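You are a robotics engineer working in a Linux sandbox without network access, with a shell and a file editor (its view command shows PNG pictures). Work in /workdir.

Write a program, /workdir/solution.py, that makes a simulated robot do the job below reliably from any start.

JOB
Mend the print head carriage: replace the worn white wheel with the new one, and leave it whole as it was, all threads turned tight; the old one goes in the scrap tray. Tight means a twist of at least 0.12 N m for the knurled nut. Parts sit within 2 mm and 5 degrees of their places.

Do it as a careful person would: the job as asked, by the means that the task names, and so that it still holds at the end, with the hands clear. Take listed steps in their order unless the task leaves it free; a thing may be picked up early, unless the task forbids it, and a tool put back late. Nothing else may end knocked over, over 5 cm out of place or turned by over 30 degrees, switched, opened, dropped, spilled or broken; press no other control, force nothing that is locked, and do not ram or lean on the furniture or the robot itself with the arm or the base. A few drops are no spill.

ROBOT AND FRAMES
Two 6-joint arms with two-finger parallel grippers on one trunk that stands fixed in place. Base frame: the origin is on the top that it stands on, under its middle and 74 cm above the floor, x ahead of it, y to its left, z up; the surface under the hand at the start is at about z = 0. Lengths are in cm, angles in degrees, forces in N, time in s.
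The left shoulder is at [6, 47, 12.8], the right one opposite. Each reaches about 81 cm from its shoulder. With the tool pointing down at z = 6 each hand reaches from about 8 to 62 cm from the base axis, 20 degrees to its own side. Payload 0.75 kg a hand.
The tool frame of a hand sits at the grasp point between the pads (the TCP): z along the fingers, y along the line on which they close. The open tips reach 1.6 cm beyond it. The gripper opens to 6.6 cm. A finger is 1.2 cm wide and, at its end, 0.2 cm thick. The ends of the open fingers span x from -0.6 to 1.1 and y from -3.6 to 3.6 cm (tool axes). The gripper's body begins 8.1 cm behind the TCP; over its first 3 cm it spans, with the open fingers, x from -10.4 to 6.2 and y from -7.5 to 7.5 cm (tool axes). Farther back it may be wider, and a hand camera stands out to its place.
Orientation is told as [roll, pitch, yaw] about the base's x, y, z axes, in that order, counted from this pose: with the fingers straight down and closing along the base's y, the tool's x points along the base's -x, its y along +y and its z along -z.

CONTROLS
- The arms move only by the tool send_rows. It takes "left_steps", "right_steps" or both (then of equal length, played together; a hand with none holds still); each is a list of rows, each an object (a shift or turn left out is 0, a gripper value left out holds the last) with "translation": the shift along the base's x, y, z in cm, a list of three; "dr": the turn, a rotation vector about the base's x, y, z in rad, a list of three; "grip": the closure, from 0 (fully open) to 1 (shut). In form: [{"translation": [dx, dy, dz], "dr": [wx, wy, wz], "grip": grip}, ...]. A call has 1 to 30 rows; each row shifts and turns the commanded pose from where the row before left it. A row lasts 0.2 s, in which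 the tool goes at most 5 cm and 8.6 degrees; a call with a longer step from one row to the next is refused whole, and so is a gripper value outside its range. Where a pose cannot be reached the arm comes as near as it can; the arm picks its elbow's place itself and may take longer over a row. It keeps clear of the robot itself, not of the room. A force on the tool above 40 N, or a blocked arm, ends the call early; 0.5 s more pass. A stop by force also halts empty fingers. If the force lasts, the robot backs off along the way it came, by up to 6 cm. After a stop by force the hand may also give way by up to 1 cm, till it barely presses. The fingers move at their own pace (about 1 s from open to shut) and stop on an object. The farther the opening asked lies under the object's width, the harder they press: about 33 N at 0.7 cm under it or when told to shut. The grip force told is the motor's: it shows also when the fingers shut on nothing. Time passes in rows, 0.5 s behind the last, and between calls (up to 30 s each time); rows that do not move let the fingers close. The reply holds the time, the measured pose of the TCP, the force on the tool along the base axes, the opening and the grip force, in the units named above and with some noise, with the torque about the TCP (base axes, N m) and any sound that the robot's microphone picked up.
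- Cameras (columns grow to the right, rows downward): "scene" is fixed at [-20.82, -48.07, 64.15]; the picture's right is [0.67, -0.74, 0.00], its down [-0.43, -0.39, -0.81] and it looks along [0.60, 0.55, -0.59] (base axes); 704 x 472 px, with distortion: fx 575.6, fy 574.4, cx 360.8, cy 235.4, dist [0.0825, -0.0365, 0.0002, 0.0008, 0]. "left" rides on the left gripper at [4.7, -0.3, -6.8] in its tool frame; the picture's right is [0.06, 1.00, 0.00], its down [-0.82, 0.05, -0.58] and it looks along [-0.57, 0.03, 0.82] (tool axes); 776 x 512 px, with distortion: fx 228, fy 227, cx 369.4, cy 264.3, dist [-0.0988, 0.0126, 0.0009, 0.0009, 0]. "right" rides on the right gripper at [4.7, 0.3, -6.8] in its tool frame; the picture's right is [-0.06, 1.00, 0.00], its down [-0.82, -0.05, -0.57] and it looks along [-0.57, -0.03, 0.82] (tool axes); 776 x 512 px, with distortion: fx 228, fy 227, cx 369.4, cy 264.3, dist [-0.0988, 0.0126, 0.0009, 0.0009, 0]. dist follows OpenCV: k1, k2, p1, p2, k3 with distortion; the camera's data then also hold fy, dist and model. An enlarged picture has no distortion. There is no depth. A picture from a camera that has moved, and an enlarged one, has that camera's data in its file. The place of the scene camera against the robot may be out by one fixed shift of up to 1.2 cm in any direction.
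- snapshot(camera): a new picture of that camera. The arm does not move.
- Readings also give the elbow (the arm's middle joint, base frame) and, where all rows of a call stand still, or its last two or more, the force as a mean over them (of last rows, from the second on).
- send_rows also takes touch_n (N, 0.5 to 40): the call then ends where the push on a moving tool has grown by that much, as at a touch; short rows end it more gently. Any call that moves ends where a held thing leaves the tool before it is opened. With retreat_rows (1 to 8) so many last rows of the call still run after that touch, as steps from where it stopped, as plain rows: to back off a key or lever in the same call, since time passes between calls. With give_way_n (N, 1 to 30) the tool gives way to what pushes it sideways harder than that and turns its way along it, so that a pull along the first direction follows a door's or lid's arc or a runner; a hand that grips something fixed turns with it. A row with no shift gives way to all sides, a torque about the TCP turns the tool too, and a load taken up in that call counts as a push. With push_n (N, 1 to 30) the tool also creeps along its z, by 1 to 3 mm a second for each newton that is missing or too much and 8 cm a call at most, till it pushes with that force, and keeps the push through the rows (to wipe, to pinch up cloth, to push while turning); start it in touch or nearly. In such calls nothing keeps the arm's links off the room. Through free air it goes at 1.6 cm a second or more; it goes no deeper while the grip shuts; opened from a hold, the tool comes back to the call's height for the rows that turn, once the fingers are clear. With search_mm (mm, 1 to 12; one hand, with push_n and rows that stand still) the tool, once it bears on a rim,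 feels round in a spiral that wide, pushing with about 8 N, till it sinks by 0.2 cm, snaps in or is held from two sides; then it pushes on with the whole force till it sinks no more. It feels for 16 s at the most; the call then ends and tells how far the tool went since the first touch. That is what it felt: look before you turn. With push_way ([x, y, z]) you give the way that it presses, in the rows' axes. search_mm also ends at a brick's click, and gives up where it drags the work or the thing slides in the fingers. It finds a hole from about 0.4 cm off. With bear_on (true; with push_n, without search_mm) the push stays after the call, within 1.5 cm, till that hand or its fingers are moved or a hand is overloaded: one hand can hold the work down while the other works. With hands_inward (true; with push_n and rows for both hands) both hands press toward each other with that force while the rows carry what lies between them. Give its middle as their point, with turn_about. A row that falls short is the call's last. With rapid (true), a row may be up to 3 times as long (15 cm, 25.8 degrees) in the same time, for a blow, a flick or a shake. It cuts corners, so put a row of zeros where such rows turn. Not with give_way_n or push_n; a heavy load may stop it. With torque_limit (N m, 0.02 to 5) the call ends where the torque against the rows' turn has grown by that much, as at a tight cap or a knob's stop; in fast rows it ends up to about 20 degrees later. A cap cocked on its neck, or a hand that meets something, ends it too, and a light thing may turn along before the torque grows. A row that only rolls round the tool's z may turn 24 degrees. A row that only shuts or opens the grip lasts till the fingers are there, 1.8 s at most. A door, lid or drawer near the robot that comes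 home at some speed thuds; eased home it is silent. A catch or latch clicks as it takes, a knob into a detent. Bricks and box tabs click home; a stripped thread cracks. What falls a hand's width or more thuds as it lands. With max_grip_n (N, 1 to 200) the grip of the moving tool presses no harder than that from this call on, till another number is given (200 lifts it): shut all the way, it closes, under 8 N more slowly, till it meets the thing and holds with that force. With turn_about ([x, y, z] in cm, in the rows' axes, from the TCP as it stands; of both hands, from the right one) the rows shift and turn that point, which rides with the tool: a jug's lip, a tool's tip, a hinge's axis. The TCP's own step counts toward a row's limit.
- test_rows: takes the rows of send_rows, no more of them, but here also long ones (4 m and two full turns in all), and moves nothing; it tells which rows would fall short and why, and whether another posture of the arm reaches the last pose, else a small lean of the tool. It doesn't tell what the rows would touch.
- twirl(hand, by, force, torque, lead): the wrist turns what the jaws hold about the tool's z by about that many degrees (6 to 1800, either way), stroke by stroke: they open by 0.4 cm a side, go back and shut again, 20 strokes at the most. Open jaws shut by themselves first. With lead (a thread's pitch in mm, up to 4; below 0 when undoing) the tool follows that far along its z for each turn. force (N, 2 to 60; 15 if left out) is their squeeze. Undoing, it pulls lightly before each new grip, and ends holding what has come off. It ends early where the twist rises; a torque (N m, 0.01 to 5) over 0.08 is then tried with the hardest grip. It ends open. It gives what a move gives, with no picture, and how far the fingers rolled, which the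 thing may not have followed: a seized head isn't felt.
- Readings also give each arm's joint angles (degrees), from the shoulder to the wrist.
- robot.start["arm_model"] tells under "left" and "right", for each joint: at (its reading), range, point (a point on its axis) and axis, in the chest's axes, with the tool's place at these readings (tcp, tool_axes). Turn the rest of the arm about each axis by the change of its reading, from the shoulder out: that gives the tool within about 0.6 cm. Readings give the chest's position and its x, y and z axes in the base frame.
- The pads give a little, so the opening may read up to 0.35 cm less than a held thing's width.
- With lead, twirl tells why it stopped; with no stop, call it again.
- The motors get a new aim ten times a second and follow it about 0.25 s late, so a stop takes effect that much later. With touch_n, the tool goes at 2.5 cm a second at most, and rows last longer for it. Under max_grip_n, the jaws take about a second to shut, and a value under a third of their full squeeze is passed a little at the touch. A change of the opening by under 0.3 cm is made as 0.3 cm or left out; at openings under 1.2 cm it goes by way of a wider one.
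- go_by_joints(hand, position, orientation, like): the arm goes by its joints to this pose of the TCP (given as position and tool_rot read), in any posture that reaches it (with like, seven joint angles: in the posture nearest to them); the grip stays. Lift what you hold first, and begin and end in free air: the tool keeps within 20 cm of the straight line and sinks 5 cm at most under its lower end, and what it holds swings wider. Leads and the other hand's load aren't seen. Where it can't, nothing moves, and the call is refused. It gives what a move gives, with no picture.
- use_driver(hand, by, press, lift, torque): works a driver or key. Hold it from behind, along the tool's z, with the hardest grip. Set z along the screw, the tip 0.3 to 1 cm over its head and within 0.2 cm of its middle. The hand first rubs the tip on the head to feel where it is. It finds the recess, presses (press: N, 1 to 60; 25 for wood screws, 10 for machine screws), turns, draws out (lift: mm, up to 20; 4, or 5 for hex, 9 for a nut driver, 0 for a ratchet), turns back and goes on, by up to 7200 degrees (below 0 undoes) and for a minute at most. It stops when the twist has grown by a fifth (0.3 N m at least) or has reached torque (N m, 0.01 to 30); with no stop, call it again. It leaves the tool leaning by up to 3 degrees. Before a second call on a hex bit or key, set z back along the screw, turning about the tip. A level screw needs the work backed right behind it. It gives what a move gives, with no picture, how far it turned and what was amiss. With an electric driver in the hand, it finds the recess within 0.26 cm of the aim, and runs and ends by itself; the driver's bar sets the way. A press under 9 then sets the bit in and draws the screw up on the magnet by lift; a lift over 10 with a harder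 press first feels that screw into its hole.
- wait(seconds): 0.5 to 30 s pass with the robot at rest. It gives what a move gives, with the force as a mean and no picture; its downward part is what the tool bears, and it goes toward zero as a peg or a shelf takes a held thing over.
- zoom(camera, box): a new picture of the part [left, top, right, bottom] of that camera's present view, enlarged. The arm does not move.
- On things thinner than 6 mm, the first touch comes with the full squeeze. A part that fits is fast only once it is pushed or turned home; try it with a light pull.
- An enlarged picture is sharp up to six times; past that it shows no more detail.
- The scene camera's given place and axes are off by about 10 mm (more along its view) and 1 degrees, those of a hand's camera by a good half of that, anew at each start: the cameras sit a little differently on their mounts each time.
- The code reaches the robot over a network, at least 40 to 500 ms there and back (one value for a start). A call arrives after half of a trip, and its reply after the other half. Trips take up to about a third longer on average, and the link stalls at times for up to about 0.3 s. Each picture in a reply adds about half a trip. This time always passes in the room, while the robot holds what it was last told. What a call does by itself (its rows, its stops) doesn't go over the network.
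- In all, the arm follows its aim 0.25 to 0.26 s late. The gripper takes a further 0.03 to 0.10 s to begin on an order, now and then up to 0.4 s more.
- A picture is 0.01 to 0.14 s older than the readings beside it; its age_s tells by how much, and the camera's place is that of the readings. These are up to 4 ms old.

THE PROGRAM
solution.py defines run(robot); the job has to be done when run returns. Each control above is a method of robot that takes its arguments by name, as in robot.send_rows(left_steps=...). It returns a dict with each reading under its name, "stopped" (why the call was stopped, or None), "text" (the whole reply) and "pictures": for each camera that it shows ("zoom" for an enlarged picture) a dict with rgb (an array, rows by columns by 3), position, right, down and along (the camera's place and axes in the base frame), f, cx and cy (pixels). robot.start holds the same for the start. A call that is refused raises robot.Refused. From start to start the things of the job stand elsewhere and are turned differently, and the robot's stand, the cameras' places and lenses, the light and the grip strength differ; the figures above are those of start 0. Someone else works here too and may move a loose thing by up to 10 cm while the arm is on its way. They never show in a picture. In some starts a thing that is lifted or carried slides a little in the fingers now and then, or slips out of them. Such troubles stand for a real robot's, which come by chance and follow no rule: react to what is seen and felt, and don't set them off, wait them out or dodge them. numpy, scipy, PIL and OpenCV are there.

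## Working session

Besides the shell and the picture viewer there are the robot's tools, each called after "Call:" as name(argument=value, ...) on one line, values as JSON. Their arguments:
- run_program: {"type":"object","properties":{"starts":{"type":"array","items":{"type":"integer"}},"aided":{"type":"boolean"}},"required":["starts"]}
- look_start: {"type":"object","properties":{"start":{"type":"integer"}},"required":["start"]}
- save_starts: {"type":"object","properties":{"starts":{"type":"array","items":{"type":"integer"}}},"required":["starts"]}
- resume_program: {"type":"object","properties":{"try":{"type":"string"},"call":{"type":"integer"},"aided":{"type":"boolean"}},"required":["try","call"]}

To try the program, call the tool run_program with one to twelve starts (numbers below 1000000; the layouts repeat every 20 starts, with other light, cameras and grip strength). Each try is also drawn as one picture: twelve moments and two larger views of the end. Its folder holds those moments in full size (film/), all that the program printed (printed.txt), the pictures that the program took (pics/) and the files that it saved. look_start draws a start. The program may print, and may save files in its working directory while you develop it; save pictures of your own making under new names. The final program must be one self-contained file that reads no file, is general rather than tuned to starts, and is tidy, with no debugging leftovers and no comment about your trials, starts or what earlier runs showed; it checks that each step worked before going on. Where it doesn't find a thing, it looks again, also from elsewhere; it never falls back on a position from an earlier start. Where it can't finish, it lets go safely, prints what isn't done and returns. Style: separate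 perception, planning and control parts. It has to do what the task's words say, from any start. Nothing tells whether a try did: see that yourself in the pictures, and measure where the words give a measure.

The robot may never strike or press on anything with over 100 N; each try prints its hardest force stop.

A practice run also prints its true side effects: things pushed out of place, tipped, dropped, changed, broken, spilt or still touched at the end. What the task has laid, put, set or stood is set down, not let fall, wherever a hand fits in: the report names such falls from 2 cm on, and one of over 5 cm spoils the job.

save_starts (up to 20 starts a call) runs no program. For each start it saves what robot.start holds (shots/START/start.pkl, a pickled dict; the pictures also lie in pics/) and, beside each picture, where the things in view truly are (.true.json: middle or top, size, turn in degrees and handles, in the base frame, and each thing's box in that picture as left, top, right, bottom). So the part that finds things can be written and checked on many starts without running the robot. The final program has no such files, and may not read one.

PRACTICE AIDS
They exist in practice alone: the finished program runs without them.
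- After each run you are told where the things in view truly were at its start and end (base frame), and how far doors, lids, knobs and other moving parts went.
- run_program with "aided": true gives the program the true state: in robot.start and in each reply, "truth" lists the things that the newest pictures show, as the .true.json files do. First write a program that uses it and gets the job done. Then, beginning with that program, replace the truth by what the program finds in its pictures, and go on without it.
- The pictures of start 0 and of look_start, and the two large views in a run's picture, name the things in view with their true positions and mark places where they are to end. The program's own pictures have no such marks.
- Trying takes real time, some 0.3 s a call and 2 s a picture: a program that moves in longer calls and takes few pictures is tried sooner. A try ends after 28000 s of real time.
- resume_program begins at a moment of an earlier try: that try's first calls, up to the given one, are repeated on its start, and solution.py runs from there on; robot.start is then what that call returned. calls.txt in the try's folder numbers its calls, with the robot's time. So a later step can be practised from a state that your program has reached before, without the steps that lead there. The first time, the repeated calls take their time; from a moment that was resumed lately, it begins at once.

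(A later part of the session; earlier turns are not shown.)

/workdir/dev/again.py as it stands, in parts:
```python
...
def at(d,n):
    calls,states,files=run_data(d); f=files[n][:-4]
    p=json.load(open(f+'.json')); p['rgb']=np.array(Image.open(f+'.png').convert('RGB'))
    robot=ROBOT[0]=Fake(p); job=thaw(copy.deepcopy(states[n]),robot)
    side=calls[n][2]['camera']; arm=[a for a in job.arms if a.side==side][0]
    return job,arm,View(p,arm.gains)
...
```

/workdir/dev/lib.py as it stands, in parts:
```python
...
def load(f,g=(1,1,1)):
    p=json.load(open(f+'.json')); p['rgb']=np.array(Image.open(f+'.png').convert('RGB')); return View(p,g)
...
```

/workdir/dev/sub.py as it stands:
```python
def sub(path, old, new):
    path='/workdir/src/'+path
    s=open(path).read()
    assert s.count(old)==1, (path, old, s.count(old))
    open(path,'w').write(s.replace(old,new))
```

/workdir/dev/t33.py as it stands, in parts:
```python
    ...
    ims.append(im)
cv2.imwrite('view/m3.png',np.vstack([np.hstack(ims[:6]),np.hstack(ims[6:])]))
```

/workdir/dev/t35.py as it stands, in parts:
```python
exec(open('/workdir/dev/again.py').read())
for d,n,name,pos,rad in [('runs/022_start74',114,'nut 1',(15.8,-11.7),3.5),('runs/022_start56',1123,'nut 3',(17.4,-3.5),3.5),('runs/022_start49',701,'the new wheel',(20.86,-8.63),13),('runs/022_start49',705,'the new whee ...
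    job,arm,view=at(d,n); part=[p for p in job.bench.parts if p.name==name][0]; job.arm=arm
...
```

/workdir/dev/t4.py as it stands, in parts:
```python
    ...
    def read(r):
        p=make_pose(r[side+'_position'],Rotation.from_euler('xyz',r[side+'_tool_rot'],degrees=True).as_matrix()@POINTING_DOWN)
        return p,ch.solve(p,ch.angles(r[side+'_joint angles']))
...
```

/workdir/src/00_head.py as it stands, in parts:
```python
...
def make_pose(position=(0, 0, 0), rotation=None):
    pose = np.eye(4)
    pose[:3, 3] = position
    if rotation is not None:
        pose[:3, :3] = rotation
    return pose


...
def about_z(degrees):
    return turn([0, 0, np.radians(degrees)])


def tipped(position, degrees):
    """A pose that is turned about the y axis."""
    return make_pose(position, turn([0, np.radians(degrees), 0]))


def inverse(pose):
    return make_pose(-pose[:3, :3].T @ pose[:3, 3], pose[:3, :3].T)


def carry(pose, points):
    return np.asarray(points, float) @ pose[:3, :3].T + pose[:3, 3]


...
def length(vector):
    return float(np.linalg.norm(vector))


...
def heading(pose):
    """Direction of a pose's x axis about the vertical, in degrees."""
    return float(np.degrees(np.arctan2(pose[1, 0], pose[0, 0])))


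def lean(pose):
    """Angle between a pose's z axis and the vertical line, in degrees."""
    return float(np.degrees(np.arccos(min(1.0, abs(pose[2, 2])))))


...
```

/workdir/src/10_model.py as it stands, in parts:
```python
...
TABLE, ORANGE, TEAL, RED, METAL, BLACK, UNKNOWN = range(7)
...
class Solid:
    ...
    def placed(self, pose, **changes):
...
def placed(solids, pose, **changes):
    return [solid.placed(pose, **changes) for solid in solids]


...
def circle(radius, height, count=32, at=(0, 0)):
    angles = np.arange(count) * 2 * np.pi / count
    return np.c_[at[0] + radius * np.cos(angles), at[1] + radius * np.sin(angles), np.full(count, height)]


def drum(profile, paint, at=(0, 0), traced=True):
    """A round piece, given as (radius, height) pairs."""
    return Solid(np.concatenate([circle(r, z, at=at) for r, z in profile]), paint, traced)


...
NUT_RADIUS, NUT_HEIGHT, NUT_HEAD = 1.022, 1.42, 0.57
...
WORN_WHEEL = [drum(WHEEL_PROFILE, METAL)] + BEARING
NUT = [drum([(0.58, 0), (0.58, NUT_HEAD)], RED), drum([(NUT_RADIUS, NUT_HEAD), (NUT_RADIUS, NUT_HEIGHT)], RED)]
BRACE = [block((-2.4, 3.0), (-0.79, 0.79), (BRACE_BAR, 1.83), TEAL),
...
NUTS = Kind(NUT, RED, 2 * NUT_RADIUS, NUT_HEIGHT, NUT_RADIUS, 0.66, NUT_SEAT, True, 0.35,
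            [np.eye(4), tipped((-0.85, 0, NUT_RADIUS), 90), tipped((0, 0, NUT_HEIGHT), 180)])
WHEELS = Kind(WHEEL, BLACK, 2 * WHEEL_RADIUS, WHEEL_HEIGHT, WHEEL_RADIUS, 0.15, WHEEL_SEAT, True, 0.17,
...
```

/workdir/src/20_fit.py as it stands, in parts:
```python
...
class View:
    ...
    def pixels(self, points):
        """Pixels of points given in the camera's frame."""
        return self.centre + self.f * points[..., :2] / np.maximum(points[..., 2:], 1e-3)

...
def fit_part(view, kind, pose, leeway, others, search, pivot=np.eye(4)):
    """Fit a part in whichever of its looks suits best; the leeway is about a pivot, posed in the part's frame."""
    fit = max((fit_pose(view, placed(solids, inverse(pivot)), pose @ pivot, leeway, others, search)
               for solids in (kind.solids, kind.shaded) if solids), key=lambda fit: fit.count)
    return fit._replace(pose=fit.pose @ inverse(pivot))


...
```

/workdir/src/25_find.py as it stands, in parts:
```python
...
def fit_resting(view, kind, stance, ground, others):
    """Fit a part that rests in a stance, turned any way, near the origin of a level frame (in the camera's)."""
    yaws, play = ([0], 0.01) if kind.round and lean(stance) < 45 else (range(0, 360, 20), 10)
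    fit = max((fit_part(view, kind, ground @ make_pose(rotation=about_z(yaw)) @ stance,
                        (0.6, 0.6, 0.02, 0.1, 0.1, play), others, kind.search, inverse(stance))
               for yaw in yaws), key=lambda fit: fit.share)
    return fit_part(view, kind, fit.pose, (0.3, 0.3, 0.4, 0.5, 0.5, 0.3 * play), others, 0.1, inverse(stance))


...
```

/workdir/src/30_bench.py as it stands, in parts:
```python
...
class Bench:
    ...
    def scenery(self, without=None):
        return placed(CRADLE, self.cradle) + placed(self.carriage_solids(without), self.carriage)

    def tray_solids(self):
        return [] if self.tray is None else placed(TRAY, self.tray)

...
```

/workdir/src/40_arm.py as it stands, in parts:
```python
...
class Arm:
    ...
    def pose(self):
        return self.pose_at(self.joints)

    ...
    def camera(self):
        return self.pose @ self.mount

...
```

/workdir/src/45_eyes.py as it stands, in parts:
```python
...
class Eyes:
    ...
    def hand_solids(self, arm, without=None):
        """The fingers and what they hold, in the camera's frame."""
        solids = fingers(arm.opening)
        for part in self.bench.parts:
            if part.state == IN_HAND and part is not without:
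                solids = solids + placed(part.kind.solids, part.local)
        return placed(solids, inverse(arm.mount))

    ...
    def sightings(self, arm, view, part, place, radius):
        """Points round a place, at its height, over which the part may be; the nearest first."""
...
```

Call:
run_program(starts=[53,58,59,76,65,56,42,43], aided=true)

```text
start 53: the program ran to its end; ended at 1008 s after 772 calls; force stops 0; side effects: none; picture: runs/023_start53/film.png
truly, at the start (base frame, cm): wheel middle [14.2, -10.4, 0.5], turned 144.0 degrees; wheel middle [32.0, -2.4, 6.0], turned -90.0 degrees; wheel middle [32.0, -7.6, 6.0], turned -90.0 degrees; wheel brace middle [29.0, -5.0, 7.4], turned -90.0 degrees; knurled nut middle [26.0, -5.0, 9.1], turned -90.0 degrees; knurled nut middle [32.0, -2.4, 9.1], turned -90.0 degrees; knurled nut middle [32.0, -7.6, 9.1], turned -90.0 degrees; worn white wheel middle [26.0, -5.0, 6.0], turned -90.0 degrees; scrap top [30.0, 12.0, 0.4], turned -90.0 degrees; spare print head middle [29.0, -5.0, 5.3], turned -90.0 degrees; scrap tray middle [30.0, 12.0, 1.1], turned -90.0 degrees; carriage leaflet middle [55.6, 4.1, 13.3], turned -77.0 degrees; double gear middle [26.0, -41.0, 1.2], turned -90.0 degrees; motor pinion middle [34.0, -42.0, 0.7], turned -90.0 degrees; belt pulley middle [41.5, -42.5, 0.7], turned -90.0 degrees; output gear middle [35.0, -50.0, 2.0], turned -90.0 degrees
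truly, at the end (base frame, cm): wheel middle [26.0, -5.0, 6.0], turned 51.0 degrees; wheel middle [32.0, -2.4, 6.0], turned -90.0 degrees; wheel middle [32.0, -7.6, 6.0], turned -90.0 degrees; wheel brace middle [29.0, -5.0, 7.4], turned -90.0 degrees; knurled nut middle [26.0, -5.0, 9.1], turned 66.0 degrees; knurled nut middle [19.7, -3.1, 0.9], turned 89.0 degrees; knurled nut middle [32.0, -7.6, 9.1], turned 63.0 degrees; worn white wheel middle [30.2, 12.7, 0.9], turned -47.0 degrees; scrap top [30.1, 12.2, 0.4], turned -90.0 degrees; double gear middle [26.0, -41.0, 1.2], turned -90.0 degrees; motor pinion middle [34.0, -42.0, 0.7], turned -90.0 degrees; output gear middle [35.0, -50.0, 2.0], turned -90.0 degrees; scrap tray middle [30.1, 12.2, 1.1], turned -90.0 degrees; belt pulley middle [41.5, -42.5, 0.7], turned -90.0 degrees; gearbox frame middle [27.5, -67.0, 6.1], turned -90.0 degrees; spare print head middle [29.0, -5.0, 5.3], turned -91.0 degrees
Trouble (set aside nut 3): nut 3 slipped out of the fingers
Trouble (pick up nut 3): nut 3 is not where it was
Trouble (pick up nut 3): nut 3 is not where it was
Trouble (pick up nut 3): nut 3 is not where it was
Trouble (pick up nut 3): nut 3 is not where it was
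Trouble (pick up nut 3): nut 3 is not where it was
Trouble (pick up nut 3): nut 3 is not where it was
Not done: nut 3 is not on the carriage but lost

start 58: the program ran to its end; ended at 852 s after 547 calls; force stops 0; side effects: none; picture: runs/023_start58/film.png
truly, at the start (base frame, cm): wheel middle [35.6, -5.4, 0.5], turned 150.0 degrees; wheel middle [32.0, 7.6, 6.0], turned -90.0 degrees; wheel middle [32.0, 2.4, 6.0], turned -90.0 degrees; wheel brace middle [29.0, 5.0, 7.4], turned -90.0 degrees; knurled nut middle [26.0, 5.0, 9.1], turned -90.0 degrees; knurled nut middle [32.0, 7.6, 9.1], turned -90.0 degrees; knurled nut middle [32.0, 2.4, 9.1], turned -90.0 degrees; worn white wheel middle [26.0, 5.0, 6.0], turned -90.0 degrees; scrap top [30.0, 22.0, 0.4], turned -90.0 degrees; scrap tray middle [30.0, 22.0, 1.1], turned -90.0 degrees; spare print head middle [29.0, 5.0, 5.3], turned -90.0 degrees; carriage leaflet middle [57.2, -4.4, 13.3], turned -98.0 degrees; double gear middle [26.0, -31.0, 1.2], turned -90.0 degrees; motor pinion middle [34.0, -32.0, 0.7], turned -90.0 degrees; belt pulley middle [41.5, -32.5, 0.7], turned -90.0 degrees; double gear middle [26.0, -40.0, 1.2], turned -90.0 degrees
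truly, at the end (base frame, cm): wheel middle [35.6, -5.4, 0.5], turned 150.0 degrees; wheel middle [32.0, 7.6, 6.0], turned -90.0 degrees; wheel middle [32.0, 2.4, 6.0], turned -90.0 degrees; wheel brace middle [29.0, 5.0, 7.4], turned -90.0 degrees; knurled nut middle [15.2, 7.2, 0.7], turned 62.0 degrees; knurled nut middle [28.7, 5.3, 9.0], turned 82.0 degrees; knurled nut middle [20.2, 17.1, 0.7], turned 31.0 degrees; worn white wheel middle [26.0, 5.0, 6.0], turned -90.0 degrees; scrap top [30.0, 22.0, 0.4], turned -90.0 degrees; double gear middle [26.0, -31.0, 1.2], turned -90.0 degrees; double gear middle [26.0, -40.0, 1.2], turned -90.0 degrees; motor pinion middle [34.0, -32.0, 0.7], turned -90.0 degrees; output gear middle [35.0, -40.0, 2.0], turned -90.0 degrees; scrap tray middle [30.0, 22.0, 1.1], turned -90.0 degrees; gearbox frame middle [27.5, -57.0, 6.1], turned -90.0 degrees; belt pulley middle [41.5, -32.5, 0.7], turned -90.0 degrees
truly, parts that move: motor shaft turns from 0 (shut) to 360 (open) degrees: -0 at the start, -0 to -0 on the way, -0 at the end
Trouble (set aside nut 3): nut 3 slipped out of the fingers
Trouble (find nut 3): nut 3 is nowhere to be seen
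Trouble (find nut 3): nut 3 is nowhere to be seen
Trouble (find nut 3): nut 3 is nowhere to be seen
Trouble (find nut 3): nut 3 is nowhere to be seen
Trouble (find nut 3): nut 3 is nowhere to be seen
Trouble (find nut 3): nut 3 is nowhere to be seen
Not done: the worn wheel is still on the carriage; nut 1 is off and on the table; nut 2 is off and on the table; nut 3 is off and lost

start 59: the program ran to its end; ended at 1154 s after 713 calls; force stops 0; side effects: none; picture: runs/023_start59/film.png
truly, at the start (base frame, cm): wheel middle [35.3, -15.4, 0.5], turned -83.0 degrees; wheel middle [27.0, 2.6, 6.0], turned -90.0 degrees; wheel middle [27.0, -2.6, 6.0], turned -90.0 degrees; wheel brace middle [24.0, 0.0, 7.4], turned -90.0 degrees; knurled nut middle [21.0, 0.0, 9.1], turned -90.0 degrees; knurled nut middle [27.0, 2.6, 9.1], turned -90.0 degrees; knurled nut middle [27.0, -2.6, 9.1], turned -90.0 degrees; worn white wheel middle [21.0, 0.0, 6.0], turned -90.0 degrees; scrap top [33.1, 10.5, 0.4], turned -6.0 degrees; scrap tray middle [33.1, 10.5, 1.1], turned -6.0 degrees; spare print head middle [24.0, 0.0, 5.3], turned -90.0 degrees; carriage leaflet middle [52.5, -10.9, 13.3], turned -95.0 degrees; motor pinion middle [29.0, -37.0, 0.7], turned -90.0 degrees; belt pulley middle [36.5, -37.5, 0.7], turned -90.0 degrees; double gear middle [21.0, -36.0, 1.2], turned -90.0 degrees; output gear middle [30.0, -45.0, 2.0], turned -90.0 degrees
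truly, at the end (base frame, cm): wheel middle [21.0, 0.0, 6.0], turned 17.0 degrees; wheel middle [27.0, 2.5, 6.0], turned -90.0 degrees; wheel middle [27.0, -2.6, 6.0], turned -91.0 degrees; wheel brace middle [24.0, 0.0, 7.4], turned -91.0 degrees; knurled nut middle [21.0, 0.0, 9.1], turned -93.0 degrees; knurled nut middle [20.2, 13.9, 0.7], turned 92.0 degrees; knurled nut middle [27.6, -6.5, 1.1], turned -5.0 degrees; worn white wheel middle [33.2, 10.2, 0.9], turned -7.0 degrees; scrap top [33.1, 10.5, 0.4], turned -6.0 degrees; double gear middle [21.0, -36.0, 1.2], turned -90.0 degrees; double gear middle [21.0, -45.0, 1.2], turned -90.0 degrees; motor pinion middle [29.0, -37.0, 0.7], turned -90.0 degrees; motor shaft middle [22.5, -56.4, 6.9], turned to -0.0 degrees (shut 0.0, open 360.0); output gear middle [30.0, -45.0, 2.0], turned -90.0 degrees; belt pulley middle [36.5, -37.5, 0.7], turned -90.0 degrees; ball bearing middle [38.0, -45.5, 0.5], turned -90.0 degrees
truly, parts that move: motor shaft turns from 0 (shut) to 360 (open) degrees: -0 at the start, -0 to -0 on the way, -0 at the end
Trouble (set aside nut 2): nut 2 slipped out of the fingers
Trouble (find nut 2): nut 2 is nowhere to be seen
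Trouble (pick up nut 2): nut 2 is not where it was
Trouble (pick up nut 2): nut 2 is not where it was
Trouble (pick up nut 2): nut 2 is not where it was
Trouble (pick up nut 2): nut 2 is not where it was
Trouble (pick up nut 2): nut 2 is not where it was
Not done: nut 2 is not on the carriage but lost; nut 3 is not on the carriage but on the table

start 76: the program ran to its end; ended at 1047 s after 826 calls; force stops 0; side effects: none; picture: runs/023_start76/film.png
truly, at the start (base frame, cm): wheel middle [28.4, -11.6, 0.5], turned 102.0 degrees; wheel middle [32.0, 2.6, 6.0], turned -90.0 degrees; wheel middle [32.0, -2.6, 6.0], turned -90.0 degrees; wheel brace middle [29.0, 0.0, 7.4], turned -90.0 degrees; knurled nut middle [26.0, 0.0, 9.1], turned -90.0 degrees; knurled nut middle [32.0, 2.6, 9.1], turned -90.0 degrees; knurled nut middle [32.0, -2.6, 9.1], turned -90.0 degrees; worn white wheel middle [26.0, 0.0, 6.0], turned -90.0 degrees; scrap top [33.3, 12.0, 0.4], turned 81.0 degrees; spare print head middle [29.0, 0.0, 5.3], turned -90.0 degrees; scrap tray middle [33.3, 12.0, 1.1], turned 81.0 degrees; carriage leaflet middle [55.4, 1.0, 13.3], turned -97.0 degrees; double gear middle [26.0, -36.0, 1.2], turned -90.0 degrees; motor pinion middle [34.0, -37.0, 0.7], turned -90.0 degrees; belt pulley middle [41.5, -37.5, 0.7], turned -90.0 degrees; output gear middle [35.0, -45.0, 2.0], turned -90.0 degrees
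truly, at the end (base frame, cm): wheel middle [26.0, 0.1, 6.0], turned 12.0 degrees; wheel middle [32.0, 2.6, 6.0], turned -90.0 degrees; wheel middle [32.0, -2.6, 6.0], turned -91.0 degrees; wheel brace middle [29.0, 0.0, 7.4], turned -91.0 degrees; knurled nut middle [21.5, -11.6, 1.1], turned -106.0 degrees; knurled nut middle [32.0, 2.6, 9.1], turned 90.0 degrees; knurled nut middle [32.0, -2.6, 9.1], turned 164.0 degrees; worn white wheel middle [33.4, 11.9, 0.9], turned -21.0 degrees; scrap top [33.3, 12.0, 0.4], turned 81.0 degrees; double gear middle [26.0, -36.0, 1.2], turned -90.0 degrees; double gear middle [26.0, -45.0, 1.2], turned -90.0 degrees; motor shaft middle [27.5, -56.4, 6.9], turned to -0.0 degrees (shut 0.0, open 360.0); motor pinion middle [34.0, -37.0, 0.7], turned -90.0 degrees; output gear middle [35.0, -45.0, 2.0], turned -90.0 degrees; belt pulley middle [41.5, -37.5, 0.7], turned -90.0 degrees; gearbox frame middle [27.5, -62.0, 6.1], turned -90.0 degrees
truly, parts that move: motor shaft turns from 0 (shut) to 360 (open) degrees: -0 at the start, -0 to -0 on the way, -0 at the end
Trouble (put on nut 1): nut 1 slipped out of the fingers
Trouble (pick up nut 1): nut 1 is not where it was
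Trouble (pick up nut 1): nut 1 is not where it was
Trouble (pick up nut 1): nut 1 is not where it was
Trouble (pick up nut 1): nut 1 is not where it was
Not done: nut 1 is not on the carriage but on the table

start 65: the program ran to its end; ended at 1579 s after 890 calls; force stops 0; side effects: cr worn was dropped, not set down; picture: runs/023_start65/film.png
truly, at the start (base frame, cm): wheel middle [32.5, -9.0, 0.5], turned -155.0 degrees; wheel middle [27.0, 2.6, 6.0], turned -90.0 degrees; wheel middle [27.0, -2.6, 6.0], turned -90.0 degrees; wheel brace middle [24.0, 0.0, 7.4], turned -90.0 degrees; knurled nut middle [21.0, 0.0, 9.1], turned -90.0 degrees; knurled nut middle [27.0, 2.6, 9.1], turned -90.0 degrees; knurled nut middle [27.0, -2.6, 9.1], turned -90.0 degrees; worn white wheel middle [21.0, 0.0, 6.0], turned -90.0 degrees; scrap top [25.4, 12.3, 0.4], turned 172.0 degrees; scrap tray middle [25.4, 12.3, 1.1], turned 172.0 degrees; carriage leaflet middle [52.0, 4.7, 13.3], turned -81.0 degrees; spare print head middle [24.0, 0.0, 5.3], turned -90.0 degrees; motor pinion middle [29.0, -37.0, 0.7], turned -90.0 degrees; belt pulley middle [36.5, -37.5, 0.7], turned -90.0 degrees; double gear middle [21.0, -36.0, 1.2], turned -90.0 degrees; output gear middle [30.0, -45.0, 2.0], turned -90.0 degrees
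truly, at the end (base frame, cm): wheel middle [21.0, 0.0, 6.0], turned 85.0 degrees; wheel middle [27.0, 2.6, 6.0], turned -89.0 degrees; wheel middle [27.0, -2.6, 6.0], turned -90.0 degrees; wheel brace middle [24.0, 0.0, 7.4], turned -90.0 degrees; knurled nut middle [21.0, 0.0, 9.1], turned -90.0 degrees; knurled nut middle [27.0, 2.6, 9.1], turned 85.0 degrees; knurled nut middle [27.0, -2.6, 9.1], turned 31.0 degrees; worn white wheel middle [26.1, 12.3, 0.9], turned -58.0 degrees; scrap top [25.8, 12.3, 0.4], turned 173.0 degrees; double gear middle [21.0, -36.0, 1.2], turned -90.0 degrees; double gear middle [21.0, -45.0, 1.2], turned -90.0 degrees; motor pinion middle [29.0, -37.0, 0.7], turned -90.0 degrees; motor shaft middle [22.5, -56.4, 6.9], turned to -0.0 degrees (shut 0.0, open 360.0); output gear middle [30.0, -45.0, 2.0], turned -90.0 degrees; belt pulley middle [36.5, -37.5, 0.7], turned -90.0 degrees; gearbox frame middle [22.5, -62.0, 6.1], turned -90.0 degrees
truly, parts that move: motor shaft turns from 0 (shut) to 360 (open) degrees: -0 at the start, -0 to -0 on the way, -0 at the end
Trouble (scrap the worn wheel): the worn wheel slipped out of the fingers
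The wheel is replaced and the nuts are tight.

start 56: the program ran to its end; ended at 1170 s after 857 calls; force stops 0; side effects: none; picture: runs/023_start56/film.png
truly, at the start (base frame, cm): wheel middle [28.4, -11.6, 0.5], turned 102.0 degrees; wheel middle [32.0, 2.6, 6.0], turned -90.0 degrees; wheel middle [32.0, -2.6, 6.0], turned -90.0 degrees; wheel brace middle [29.0, 0.0, 7.4], turned -90.0 degrees; knurled nut middle [26.0, 0.0, 9.1], turned -90.0 degrees; knurled nut middle [32.0, 2.6, 9.1], turned -90.0 degrees; knurled nut middle [32.0, -2.6, 9.1], turned -90.0 degrees; worn white wheel middle [26.0, 0.0, 6.0], turned -90.0 degrees; scrap top [33.3, 12.0, 0.4], turned 81.0 degrees; scrap tray middle [33.3, 12.0, 1.1], turned 81.0 degrees; spare print head middle [29.0, 0.0, 5.3], turned -90.0 degrees; carriage leaflet middle [55.4, 1.0, 13.3], turned -97.0 degrees; double gear middle [26.0, -36.0, 1.2], turned -90.0 degrees; motor pinion middle [34.0, -37.0, 0.7], turned -90.0 degrees; belt pulley middle [41.5, -37.5, 0.7], turned -90.0 degrees; output gear middle [35.0, -45.0, 2.0], turned -90.0 degrees
truly, at the end (base frame, cm): wheel middle [26.0, 0.1, 6.0], turned -3.0 degrees; wheel middle [32.0, 2.6, 6.0], turned -89.0 degrees; wheel middle [31.9, -2.6, 6.0], turned -90.0 degrees; wheel brace middle [29.0, 0.0, 7.4], turned -91.0 degrees; knurled nut middle [26.0, 0.0, 9.1], turned 60.0 degrees; knurled nut middle [32.0, 2.6, 9.1], turned 114.0 degrees; knurled nut middle [32.0, -2.6, 9.1], turned 42.0 degrees; worn white wheel middle [33.4, 12.1, 0.9], turned -8.0 degrees; scrap top [33.3, 12.0, 0.4], turned 81.0 degrees; double gear middle [26.0, -36.0, 1.2], turned -90.0 degrees; double gear middle [26.0,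 -45.0, 1.2], turned -90.0 degrees; motor shaft middle [27.5, -56.4, 6.9], turned to -0.0 degrees (shut 0.0, open 360.0); motor pinion middle [34.0, -37.0, 0.7], turned -90.0 degrees; output gear middle [35.0, -45.0, 2.0], turned -90.0 degrees; belt pulley middle [41.5, -37.5, 0.7], turned -90.0 degrees; gearbox frame middle [27.5, -62.0, 6.1], turned -90.0 degrees
truly, parts that move: motor shaft turns from 0 (shut) to 360 (open) degrees: -0 at the start, -0 to -0 on the way, -0 at the end
Trouble (put on the brace): the brace slipped out of the fingers
The wheel is replaced and the nuts are tight.

start 42: the program ran to its end; ended at 1553 s after 914 calls; force stops 0; side effects: none; picture: runs/023_start42/film.png
truly, at the start (base frame, cm): wheel middle [14.8, -10.3, 0.5], turned 76.0 degrees; wheel middle [32.0, -2.4, 6.0], turned -90.0 degrees; wheel middle [32.0, -7.6, 6.0], turned -90.0 degrees; wheel brace middle [29.0, -5.0, 7.4], turned -90.0 degrees; knurled nut middle [26.0, -5.0, 9.1], turned -90.0 degrees; knurled nut middle [32.0, -2.4, 9.1], turned -90.0 degrees; knurled nut middle [32.0, -7.6, 9.1], turned -90.0 degrees; worn white wheel middle [26.0, -5.0, 6.0], turned -90.0 degrees; scrap top [30.0, 12.0, 0.4], turned -90.0 degrees; scrap tray middle [30.0, 12.0, 1.1], turned -90.0 degrees; spare print head middle [29.0, -5.0, 5.3], turned -90.0 degrees; carriage leaflet middle [55.2, -11.6, 13.3], turned -106.0 degrees; motor pinion middle [34.0, -42.0, 0.7], turned -90.0 degrees; belt pulley middle [41.5, -42.5, 0.7], turned -90.0 degrees; double gear middle [26.0, -41.0, 1.2], turned -90.0 degrees; output gear middle [35.0, -50.0, 2.0], turned -90.0 degrees
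truly, at the end (base frame, cm): wheel middle [26.1, -5.0, 6.0], turned -12.0 degrees; wheel middle [32.0, -2.4, 6.0], turned -89.0 degrees; wheel middle [32.0, -7.6, 6.0], turned -90.0 degrees; wheel brace middle [29.1, -5.0, 7.4], turned -90.0 degrees; knurled nut middle [26.0, -5.0, 9.1], turned 147.0 degrees; knurled nut middle [32.0, -2.4, 9.1], turned 74.0 degrees; knurled nut middle [32.0, -7.6, 9.1], turned 74.0 degrees; worn white wheel middle [30.6, 12.5, 0.9], turned -43.0 degrees; scrap top [30.5, 11.9, 0.4], turned -90.0 degrees; double gear middle [26.0, -41.0, 1.2], turned -90.0 degrees; double gear middle [26.0, -50.0, 1.2], turned -90.0 degrees; motor pinion middle [34.0, -42.0, 0.7], turned -90.0 degrees; motor shaft middle [27.5, -61.4, 6.9], turned to -0.0 degrees (shut 0.0, open 360.0); output gear middle [35.0, -50.0, 2.0], turned -90.0 degrees; scrap tray middle [30.5, 11.9, 1.1], turned -90.0 degrees; belt pulley middle [41.5, -42.5, 0.7], turned -90.0 degrees
truly, parts that move: motor shaft turns from 0 (shut) to 360 (open) degrees: -0 at the start, -0 to -0 on the way, -0 at the end
Trouble (put on nut 1): nut 1 slipped out of the fingers
Trouble (pick up nut 1): nut 1 has moved
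The wheel is replaced and the nuts are tight.

start 43: the program ran to its end; ended at 777 s after 541 calls; force stops 0; side effects: cr scrap was pushed out of place; cr worn is still touched; cr scrap is still touched; picture: runs/023_start43/film.png
truly, at the start (base frame, cm): wheel middle [45.9, 5.0, 0.5], turned -32.0 degrees; wheel middle [32.0, 2.6, 6.0], turned -90.0 degrees; wheel middle [32.0, -2.6, 6.0], turned -90.0 degrees; wheel brace middle [29.0, 0.0, 7.4], turned -90.0 degrees; knurled nut middle [26.0, 0.0, 9.1], turned -90.0 degrees; knurled nut middle [32.0, 2.6, 9.1], turned -90.0 degrees; knurled nut middle [32.0, -2.6, 9.1], turned -90.0 degrees; worn white wheel middle [26.0, 0.0, 6.0], turned -90.0 degrees; scrap top [36.7, 11.3, 0.4], turned 177.0 degrees; scrap tray middle [36.7, 11.3, 1.1], turned 177.0 degrees; spare print head middle [29.0, 0.0, 5.3], turned -90.0 degrees; carriage leaflet middle [60.8, -13.3, 13.3], turned -85.0 degrees; motor pinion middle [34.0, -37.0, 0.7], turned -90.0 degrees; double gear middle [26.0, -36.0, 1.2], turned -90.0 degrees; belt pulley middle [41.5, -37.5, 0.7], turned -90.0 degrees; output gear middle [35.0, -45.0, 2.0], turned -90.0 degrees
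truly, at the end (base frame, cm): wheel middle [45.9, 5.0, 0.5], turned -32.0 degrees; wheel middle [32.0, 2.6, 6.0], turned -90.0 degrees; wheel middle [32.0, -2.6, 6.0], turned -90.0 degrees; wheel brace middle [13.9, -5.6, 0.9], turned -90.0 degrees; knurled nut middle [20.1, 11.9, 0.7], turned 77.0 degrees; knurled nut middle [15.4, 3.7, 0.7], turned 147.0 degrees; knurled nut middle [24.3, -13.6, 0.7], turned 44.0 degrees; worn white wheel middle [14.8, 34.5, 25.3], turned -41.0 degrees; scrap tray middle [11.4, 37.1, 25.3], turned 4.0 degrees; double gear middle [26.0, -36.0, 1.2], turned -90.0 degrees; double gear middle [26.0, -45.0, 1.2], turned -90.0 degrees; motor shaft middle [27.5, -56.4, 6.9], turned to -0.0 degrees (shut 0.0, open 360.0); motor pinion middle [34.0, -37.0, 0.7], turned -90.0 degrees; output gear middle [35.0, -45.0, 2.0], turned -90.0 degrees; belt pulley middle [41.5, -37.5, 0.7], turned -90.0 degrees; gearbox frame middle [27.5, -62.0, 6.1], turned -90.0 degrees
truly, parts that move: motor shaft turns from 0 (shut) to 360 (open) degrees: -0 at the start, -0 to -0 on the way, -0 at the end
Trouble (scrap the worn wheel): the worn wheel slipped out of the fingers
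Trouble (scrap the worn wheel): the scrap tray is nowhere to be seen
Trouble (scrap the worn wheel): the scrap tray is nowhere to be seen
Trouble (scrap the worn wheel): the scrap tray is nowhere to be seen
Trouble (scrap the worn wheel): the scrap tray is nowhere to be seen
Trouble (scrap the worn wheel): the scrap tray is nowhere to be seen
Trouble (set aside the worn wheel): there is no room on the table for the worn wheel
Trouble (set aside the worn wheel): there is no room on the table for the worn wheel
Trouble (set aside the worn wheel): there is no room on the table for the worn wheel
Trouble (set aside the worn wheel): there is no room on the table for the worn wheel
Trouble (set aside the worn wheel): there is no room on the table for the worn wheel
Trouble (set aside the worn wheel): there is no room on the table for the worn wheel
Not done: the worn wheel has not been laid in the scrap tray; the new wheel is not on the carriage but on the table; the brace is not on the carriage but on the table; nut 1 is not on the carriage but on the table; nut 2 is not on the carriage but on the table; nut 3 is not on the carriage but on the table
```

```bash
cd /workdir; for s in 53 59 76; do echo == $s; n=$(grep -n "DROP" runs/023_start$s/notes.txt | cut -d: -f1); tail -n +$n runs/023_start$s/notes.txt | grep -E "DROP|examine nut|failed nut|truth|TROUBLE|pick nut|=== pick up nut|=== find" | awk '!/examine nut/ || $5>0.4' | awk '!/truth/ || !t++' | cut -c1-190 | head -22; done; grep -E "pick the worn|shut|held the worn" runs/023_start43/notes.txt | cut -c1-140; python3 - <<'E'
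import pickle,glob,numpy as np
o=[]
for d in glob.glob('/workdir/runs/0[12][09]_*'):
    try: st,calls=pickle.load(open(d+'/log.pkl','rb'))
    except: continue
    if '010' in d: continue
    for n,name,k,r in calls:
        if name=='send_rows':
            s='left' if 'left_steps' in k else 'right'
            if r[s+'_grasp_force']>8: o.append(r[s+'_grip_width'])
o=np.array(o)
for lo,hi in((1,1.7),(1.7,2.12),(2.12,3)): x=o[(o>lo)&(o<=hi)]; print(len(x),np.percentile(x,[0,1,50,99,100]))
E
```

```text
== 53
247 375s DROP nut 3 4 9 0.00 thud, thud
250 378s TROUBLE set aside nut 3 nut 3 slipped out of the fingers
252 380s === find nut 3
252 380s    truth wheel[14.2, -10.4, 0.5] t0 d nut[20.2, -16.6, 0.7] t0 d nut[19.7, -3.1, 0.9] t45 d nut[17.0, 3.6, 0.7] t0
265 402s examine nut 3 0.84 67 [21.12 -2.38 -0.08] up 1.00
432 582s === pick up nut 1
436 586s examine nut 1 0.85 93 [ 22.1  -15.96  -0.03] up 1.00
438 589s examine nut 1 0.63 81 [ 22.1  -16.03   0.15] up 1.00
438 589s pick nut 1 right [ 21.84 -15.96   2.06] 165.00 0.00 room 1.58 spare 25.68
440 591s examine nut 1 0.80 102 [ 22.09 -16.02   0.12] up 1.00
550 741s === pick up nut 2
554 744s examine nut 2 0.84 97 [17.89  4.06 -0.13] up 1.00
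556 747s examine nut 2 0.62 75 [17.96  4.09  0.05] up 1.00
556 747s pick nut 2 right [17.77  3.9   1.96] -135.00 0.00 room 1.51 spare 8.20
558 749s examine nut 2 0.84 102 [17.96  4.08  0.  ] up 1.00
710 937s === pick up nut 3
714 940s examine nut 3 0.59 68 [21.23 -2.39  0.35] up 1.00
717 949s examine nut 3 0.50 64 [21.1  -2.54 -0.14] up 0.00
717 949s examine failed nut 3 [array([20.99, -2.54,  0.  ])]
717 949s TROUBLE pick up nut 3 nut 3 is not where it was
718 952s === find nut 3
722 956s examine nut 3 0.49 40 [21.13 -2.5   0.12] up 1.00
== 59
205 335s DROP nut 2 3 8 0.00 thud
206 335s TROUBLE set aside nut 2 nut 2 slipped out of the fingers
208 338s === find nut 2
208 338s    truth wheel[35.3, -15.4, 0.5] t0 d nut[22.2, -14.2, 0.7] t0 d nut[27.6, -6.5, 1.1] t91
221 363s examine failed nut 2 []
224 367s examine failed nut 2 []
239 393s examine nut 2 0.16 15 [ 26.95 -36.94   0.03] up -1.00
239 393s examine failed nut 2 [array([ 26.99, -36.95,   0.  ])]
242 397s examine nut 2 0.13 14 [ 27.16 -37.08   0.02] up -1.00
242 397s examine failed nut 2 [array([ 27.04, -36.93,   0.  ])]
243 397s examine nut 2 0.37 38 [ 44.06 -21.84   0.01] up 0.00
243 397s examine failed nut 2 [array([ 43.63, -22.07,   0.  ])]
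244 397s examine failed nut 2 []
252 415s examine failed nut 2 []
255 419s examine failed nut 2 []
255 419s TROUBLE find nut 2 nut 2 is nowhere to be seen
256 421s === find nut 2
277 464s examine nut 2 0.35 19 [ 27.06 -36.77   0.01] up 0.00
277 464s examine failed nut 2 [array([ 26.96, -37.03,   0.  ])]
280 468s examine nut 2 0.12 14 [ 27.17 -37.17  -0.03] up -1.00
280 468s examine failed nut 2 [array([ 27.25, -37.15,   0.  ])]
283 473s examine nut 2 0.44 49 [26.73 -6.84  0.13] up 0.00
== 76
512 630s DROP nut 1 1 14 0.00 
515 632s TROUBLE put on nut 1 nut 1 slipped out of the fingers
517 634s === find nut 1
517 634s    truth d nut[20.9, -12.3, 3.0] t0 d nut[21.1, 12.3, 0.7] t0 d nut[15.0, -3.8, 0.7] t0 wheel[33.4, 11.9, 0.9] t0
526 652s examine nut 1 0.98 79 [22.98 -9.19  0.13] up -1.00
526 652s === pick up nut 1
530 656s examine nut 1 0.67 70 [22.99 -9.11 -0.37] up 1.00
532 662s examine nut 1 0.94 118 [23.06 -9.08  0.25] up -1.00
532 662s pick nut 1 right [23.22 -9.66  2.2 ] 105.00 37.00 room 1.33 spare 27.06
535 666s examine nut 1 0.76 94 [23.13 -8.97  0.14] up -1.00
555 691s examine nut 1 0.68 86 [ 21.57 -11.59   0.1 ] up 0.00
555 691s === pick up nut 1
559 696s examine nut 1 0.48 59 [ 21.61 -11.7    0.31] up 0.00
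559 696s examine failed nut 1 [array([ 21.53, -11.67,   0.  ])]
559 696s TROUBLE pick up nut 1 nut 1 is not where it was
560 698s === find nut 1
564 700s examine nut 1 0.68 65 [ 21.62 -11.69   0.15] up 0.00
564 700s === pick up nut 1
568 704s examine nut 1 0.27 31 [ 21.78 -11.72   0.18] up 1.00
568 704s examine failed nut 1 [array([ 21.54, -11.61,   0.  ])]
568 704s TROUBLE pick up nut 1 nut 1 is not where it was
569 705s === find nut 1
405 567s pick the worn wheel left [33.65 13.5   2.31] 180.00 0.00 room -0.59 spare 15.69
946 [1.47 1.47 1.48 1.5  1.5 ]
6001 [1.92 1.92 1.95 1.99 2.01]
1095 [2.22 2.22 2.27 2.29 2.29]
```

```bash
cd /workdir; cat > dev/t36.py <<'E'
exec(open('/workdir/dev/again.py').read())
QUIET[0]=True; ims=[]
L=[]
for d,name,pos,lo in(('runs/023_start76','nut 1',(21.6,-11.65),550),('runs/023_start59','nut 2',(26.75,-6.8),280),('runs/023_start53','nut 3',(21.15,-2.4),712),('runs/022_start74','nut 1',(15.8,-11.7),100)):
    ns=[]
    for l in open(d+'/notes.txt'):
        w=l.split()
        if ' examine '+name in l and int(w[0])>=lo and length(np.array(l.split('[')[1].split(']')[0].split(),float)[:2]-pos)<1 and int(w[0]) not in ns: ns.append(int(w[0]))
    L+=[(d,n,name,pos) for n in ns[:7 if '53' not in d else 3]]
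for d,n,name,pos in L[:24]:
    job,arm,view=at(d,n); part=[p for p in job.bench.parts if p.name==name][0]; kind=part.kind; tc=inverse(arm.camera)
    place=np.r_[pos,0]
    others=job.eyes.hand_solids(arm)+placed(job.bench.scenery()+job.bench.tray_solids(),tc)
    sp=job.eyes.sightings(arm,view,part,place,3.5) or [place]
    s=kind.stances[1]
    f=fit_resting(view,kind,s,tc@make_pose(sp[0]),others); view.marks[:]=view.marks[-1:]
    g=arm.camera@f.pose@inverse(s); up=fit_resting(view,kind,kind.stances[0],tc@make_pose(sp[0]),others); view.marks[:]=view.marks[:1]
    c=view.pixels(carry(f.pose,(0,0,0.8))); h=1.7*view.f/f.pose[2,3]
    im=np.ascontiguousarray(view.rgb.clip(0,255).astype(np.uint8)[:,:,::-1]); k=95/h
    im=cv2.warpAffine(im,np.array([[k,0,95-k*c[0]],[0,k,95-k*c[1]]]),(190,190),flags=cv2.INTER_CUBIC)
    for px,_,_,hit in view.marks:
        for p,hh in zip(px,hit): cv2.circle(im,tuple(np.round((p-c)*k+95).astype(int)),1,(0,255,0) if hh else (255,0,255),-1)
    cv2.putText(im,'%s %d %.2f/%.2f h%.0f'%(d[-2:],n,f.share,up.share,heading(g)),(2,12),0,0.42,(255,255,255),1); ims.append(im)
while len(ims)%8: ims.append(ims[0]*0)
cv2.imwrite('view/m3.png',np.vstack([np.hstack(ims[i:i+8]) for i in range(0,len(ims),8)]))
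E
python3 dev/t36.py
```

```text
(no output)
```

View /workdir/view/m3.png

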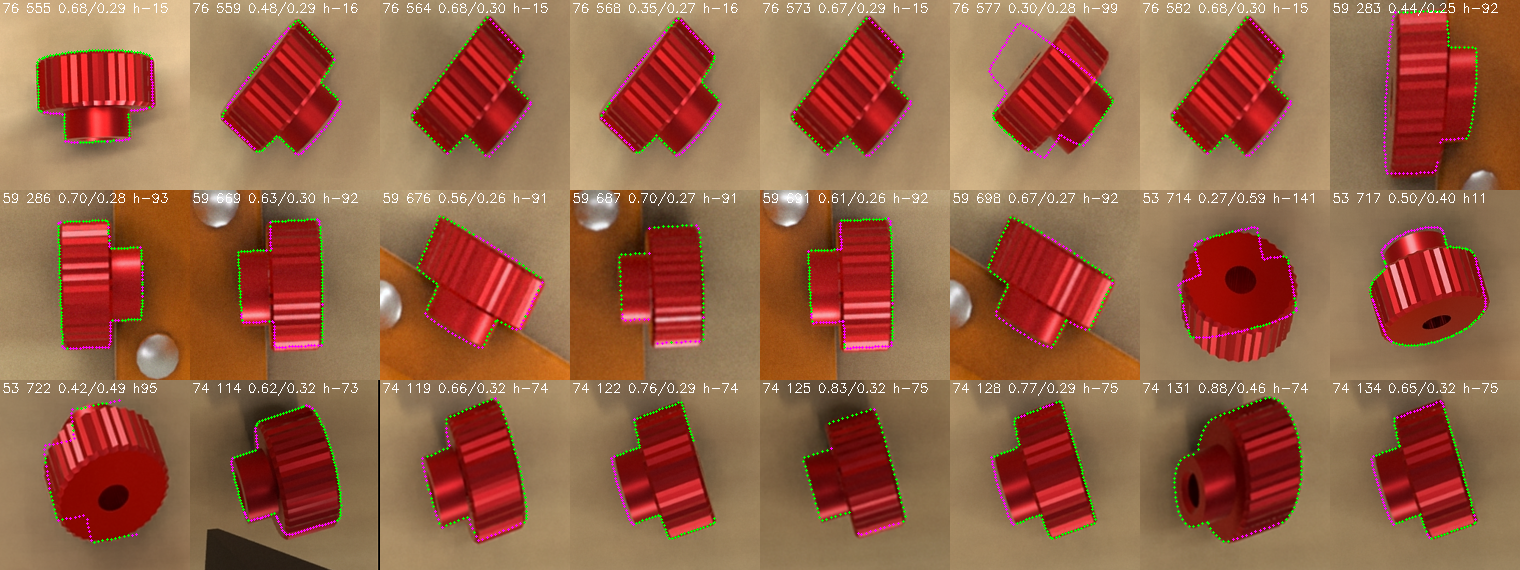

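```bash
cd /workdir; cat > /tmp/e.py <<'E'
exec(open('/workdir/dev/sub.py').read())
sub('10_model.py',"NUT = [drum([(0.58, 0), (0.58, NUT_HEAD)], RED), drum([(NUT_RADIUS, NUT_HEAD), (NUT_RADIUS, NUT_HEIGHT)], RED)]",
"NUT = [drum([(0.56, 0.04), (0.56, NUT_HEAD)], RED), drum([(NUT_RADIUS, NUT_HEAD), (NUT_RADIUS, NUT_HEIGHT)], RED)]")
sub('10_model.py',"            [np.eye(4), tipped((-0.85, 0, NUT_RADIUS), 90), tipped((0, 0, NUT_HEIGHT), 180)])",
"            [np.eye(4), tipped((-0.6, 0, 0.36), 47), tipped((-0.85, 0, NUT_RADIUS), 90), tipped((0, 0, NUT_HEIGHT), 180)])")
sub('25_find.py','''    yaws, play = ([0], 0.01) if kind.round and lean(stance) < 45 else (range(0, 360, 20), 10)
    fit = max((fit_part(view, kind, ground @ make_pose(rotation=about_z(yaw)) @ stance,
                        (0.6, 0.6, 0.02, 0.1, 0.1, play), others, kind.search, inverse(stance))
               for yaw in yaws), key=lambda fit: fit.share)
    return fit_part(view, kind, fit.pose, (0.3, 0.3, 0.4, 0.5, 0.5, 0.3 * play), others, 0.1, inverse(stance))
''','''    yaws, play = ([0], 0.01) if kind.round and lean(stance) < 1 else (range(0, 360, 20), 10)
    rough = [fit_part(view, kind, ground @ make_pose(rotation=about_z(yaw)) @ stance,
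                      (0.6, 0.6, 0.02, 0.1, 0.1, play), others, kind.search, inverse(stance)) for yaw in yaws]
    fine = [fit_part(view, kind, fit.pose, (0.3, 0.3, 0.4, 0.5, 0.5, 0.3 * play), others, 0.1, inverse(stance))
            for fit in sorted(rough, key=lambda fit: -fit.share)[:4]]
    return max(fine, key=lambda fit: fit.share)
''')
s=open('/workdir/dev/t36.py').read().replace("s=kind.stances[1]","s=kind.stances[1 if '53' in d else 2]")
open('/workdir/dev/t36.py','w').write(s)
E
python3 /tmp/e.py; python3 dev/t36.py
```

```text
(no output)
```

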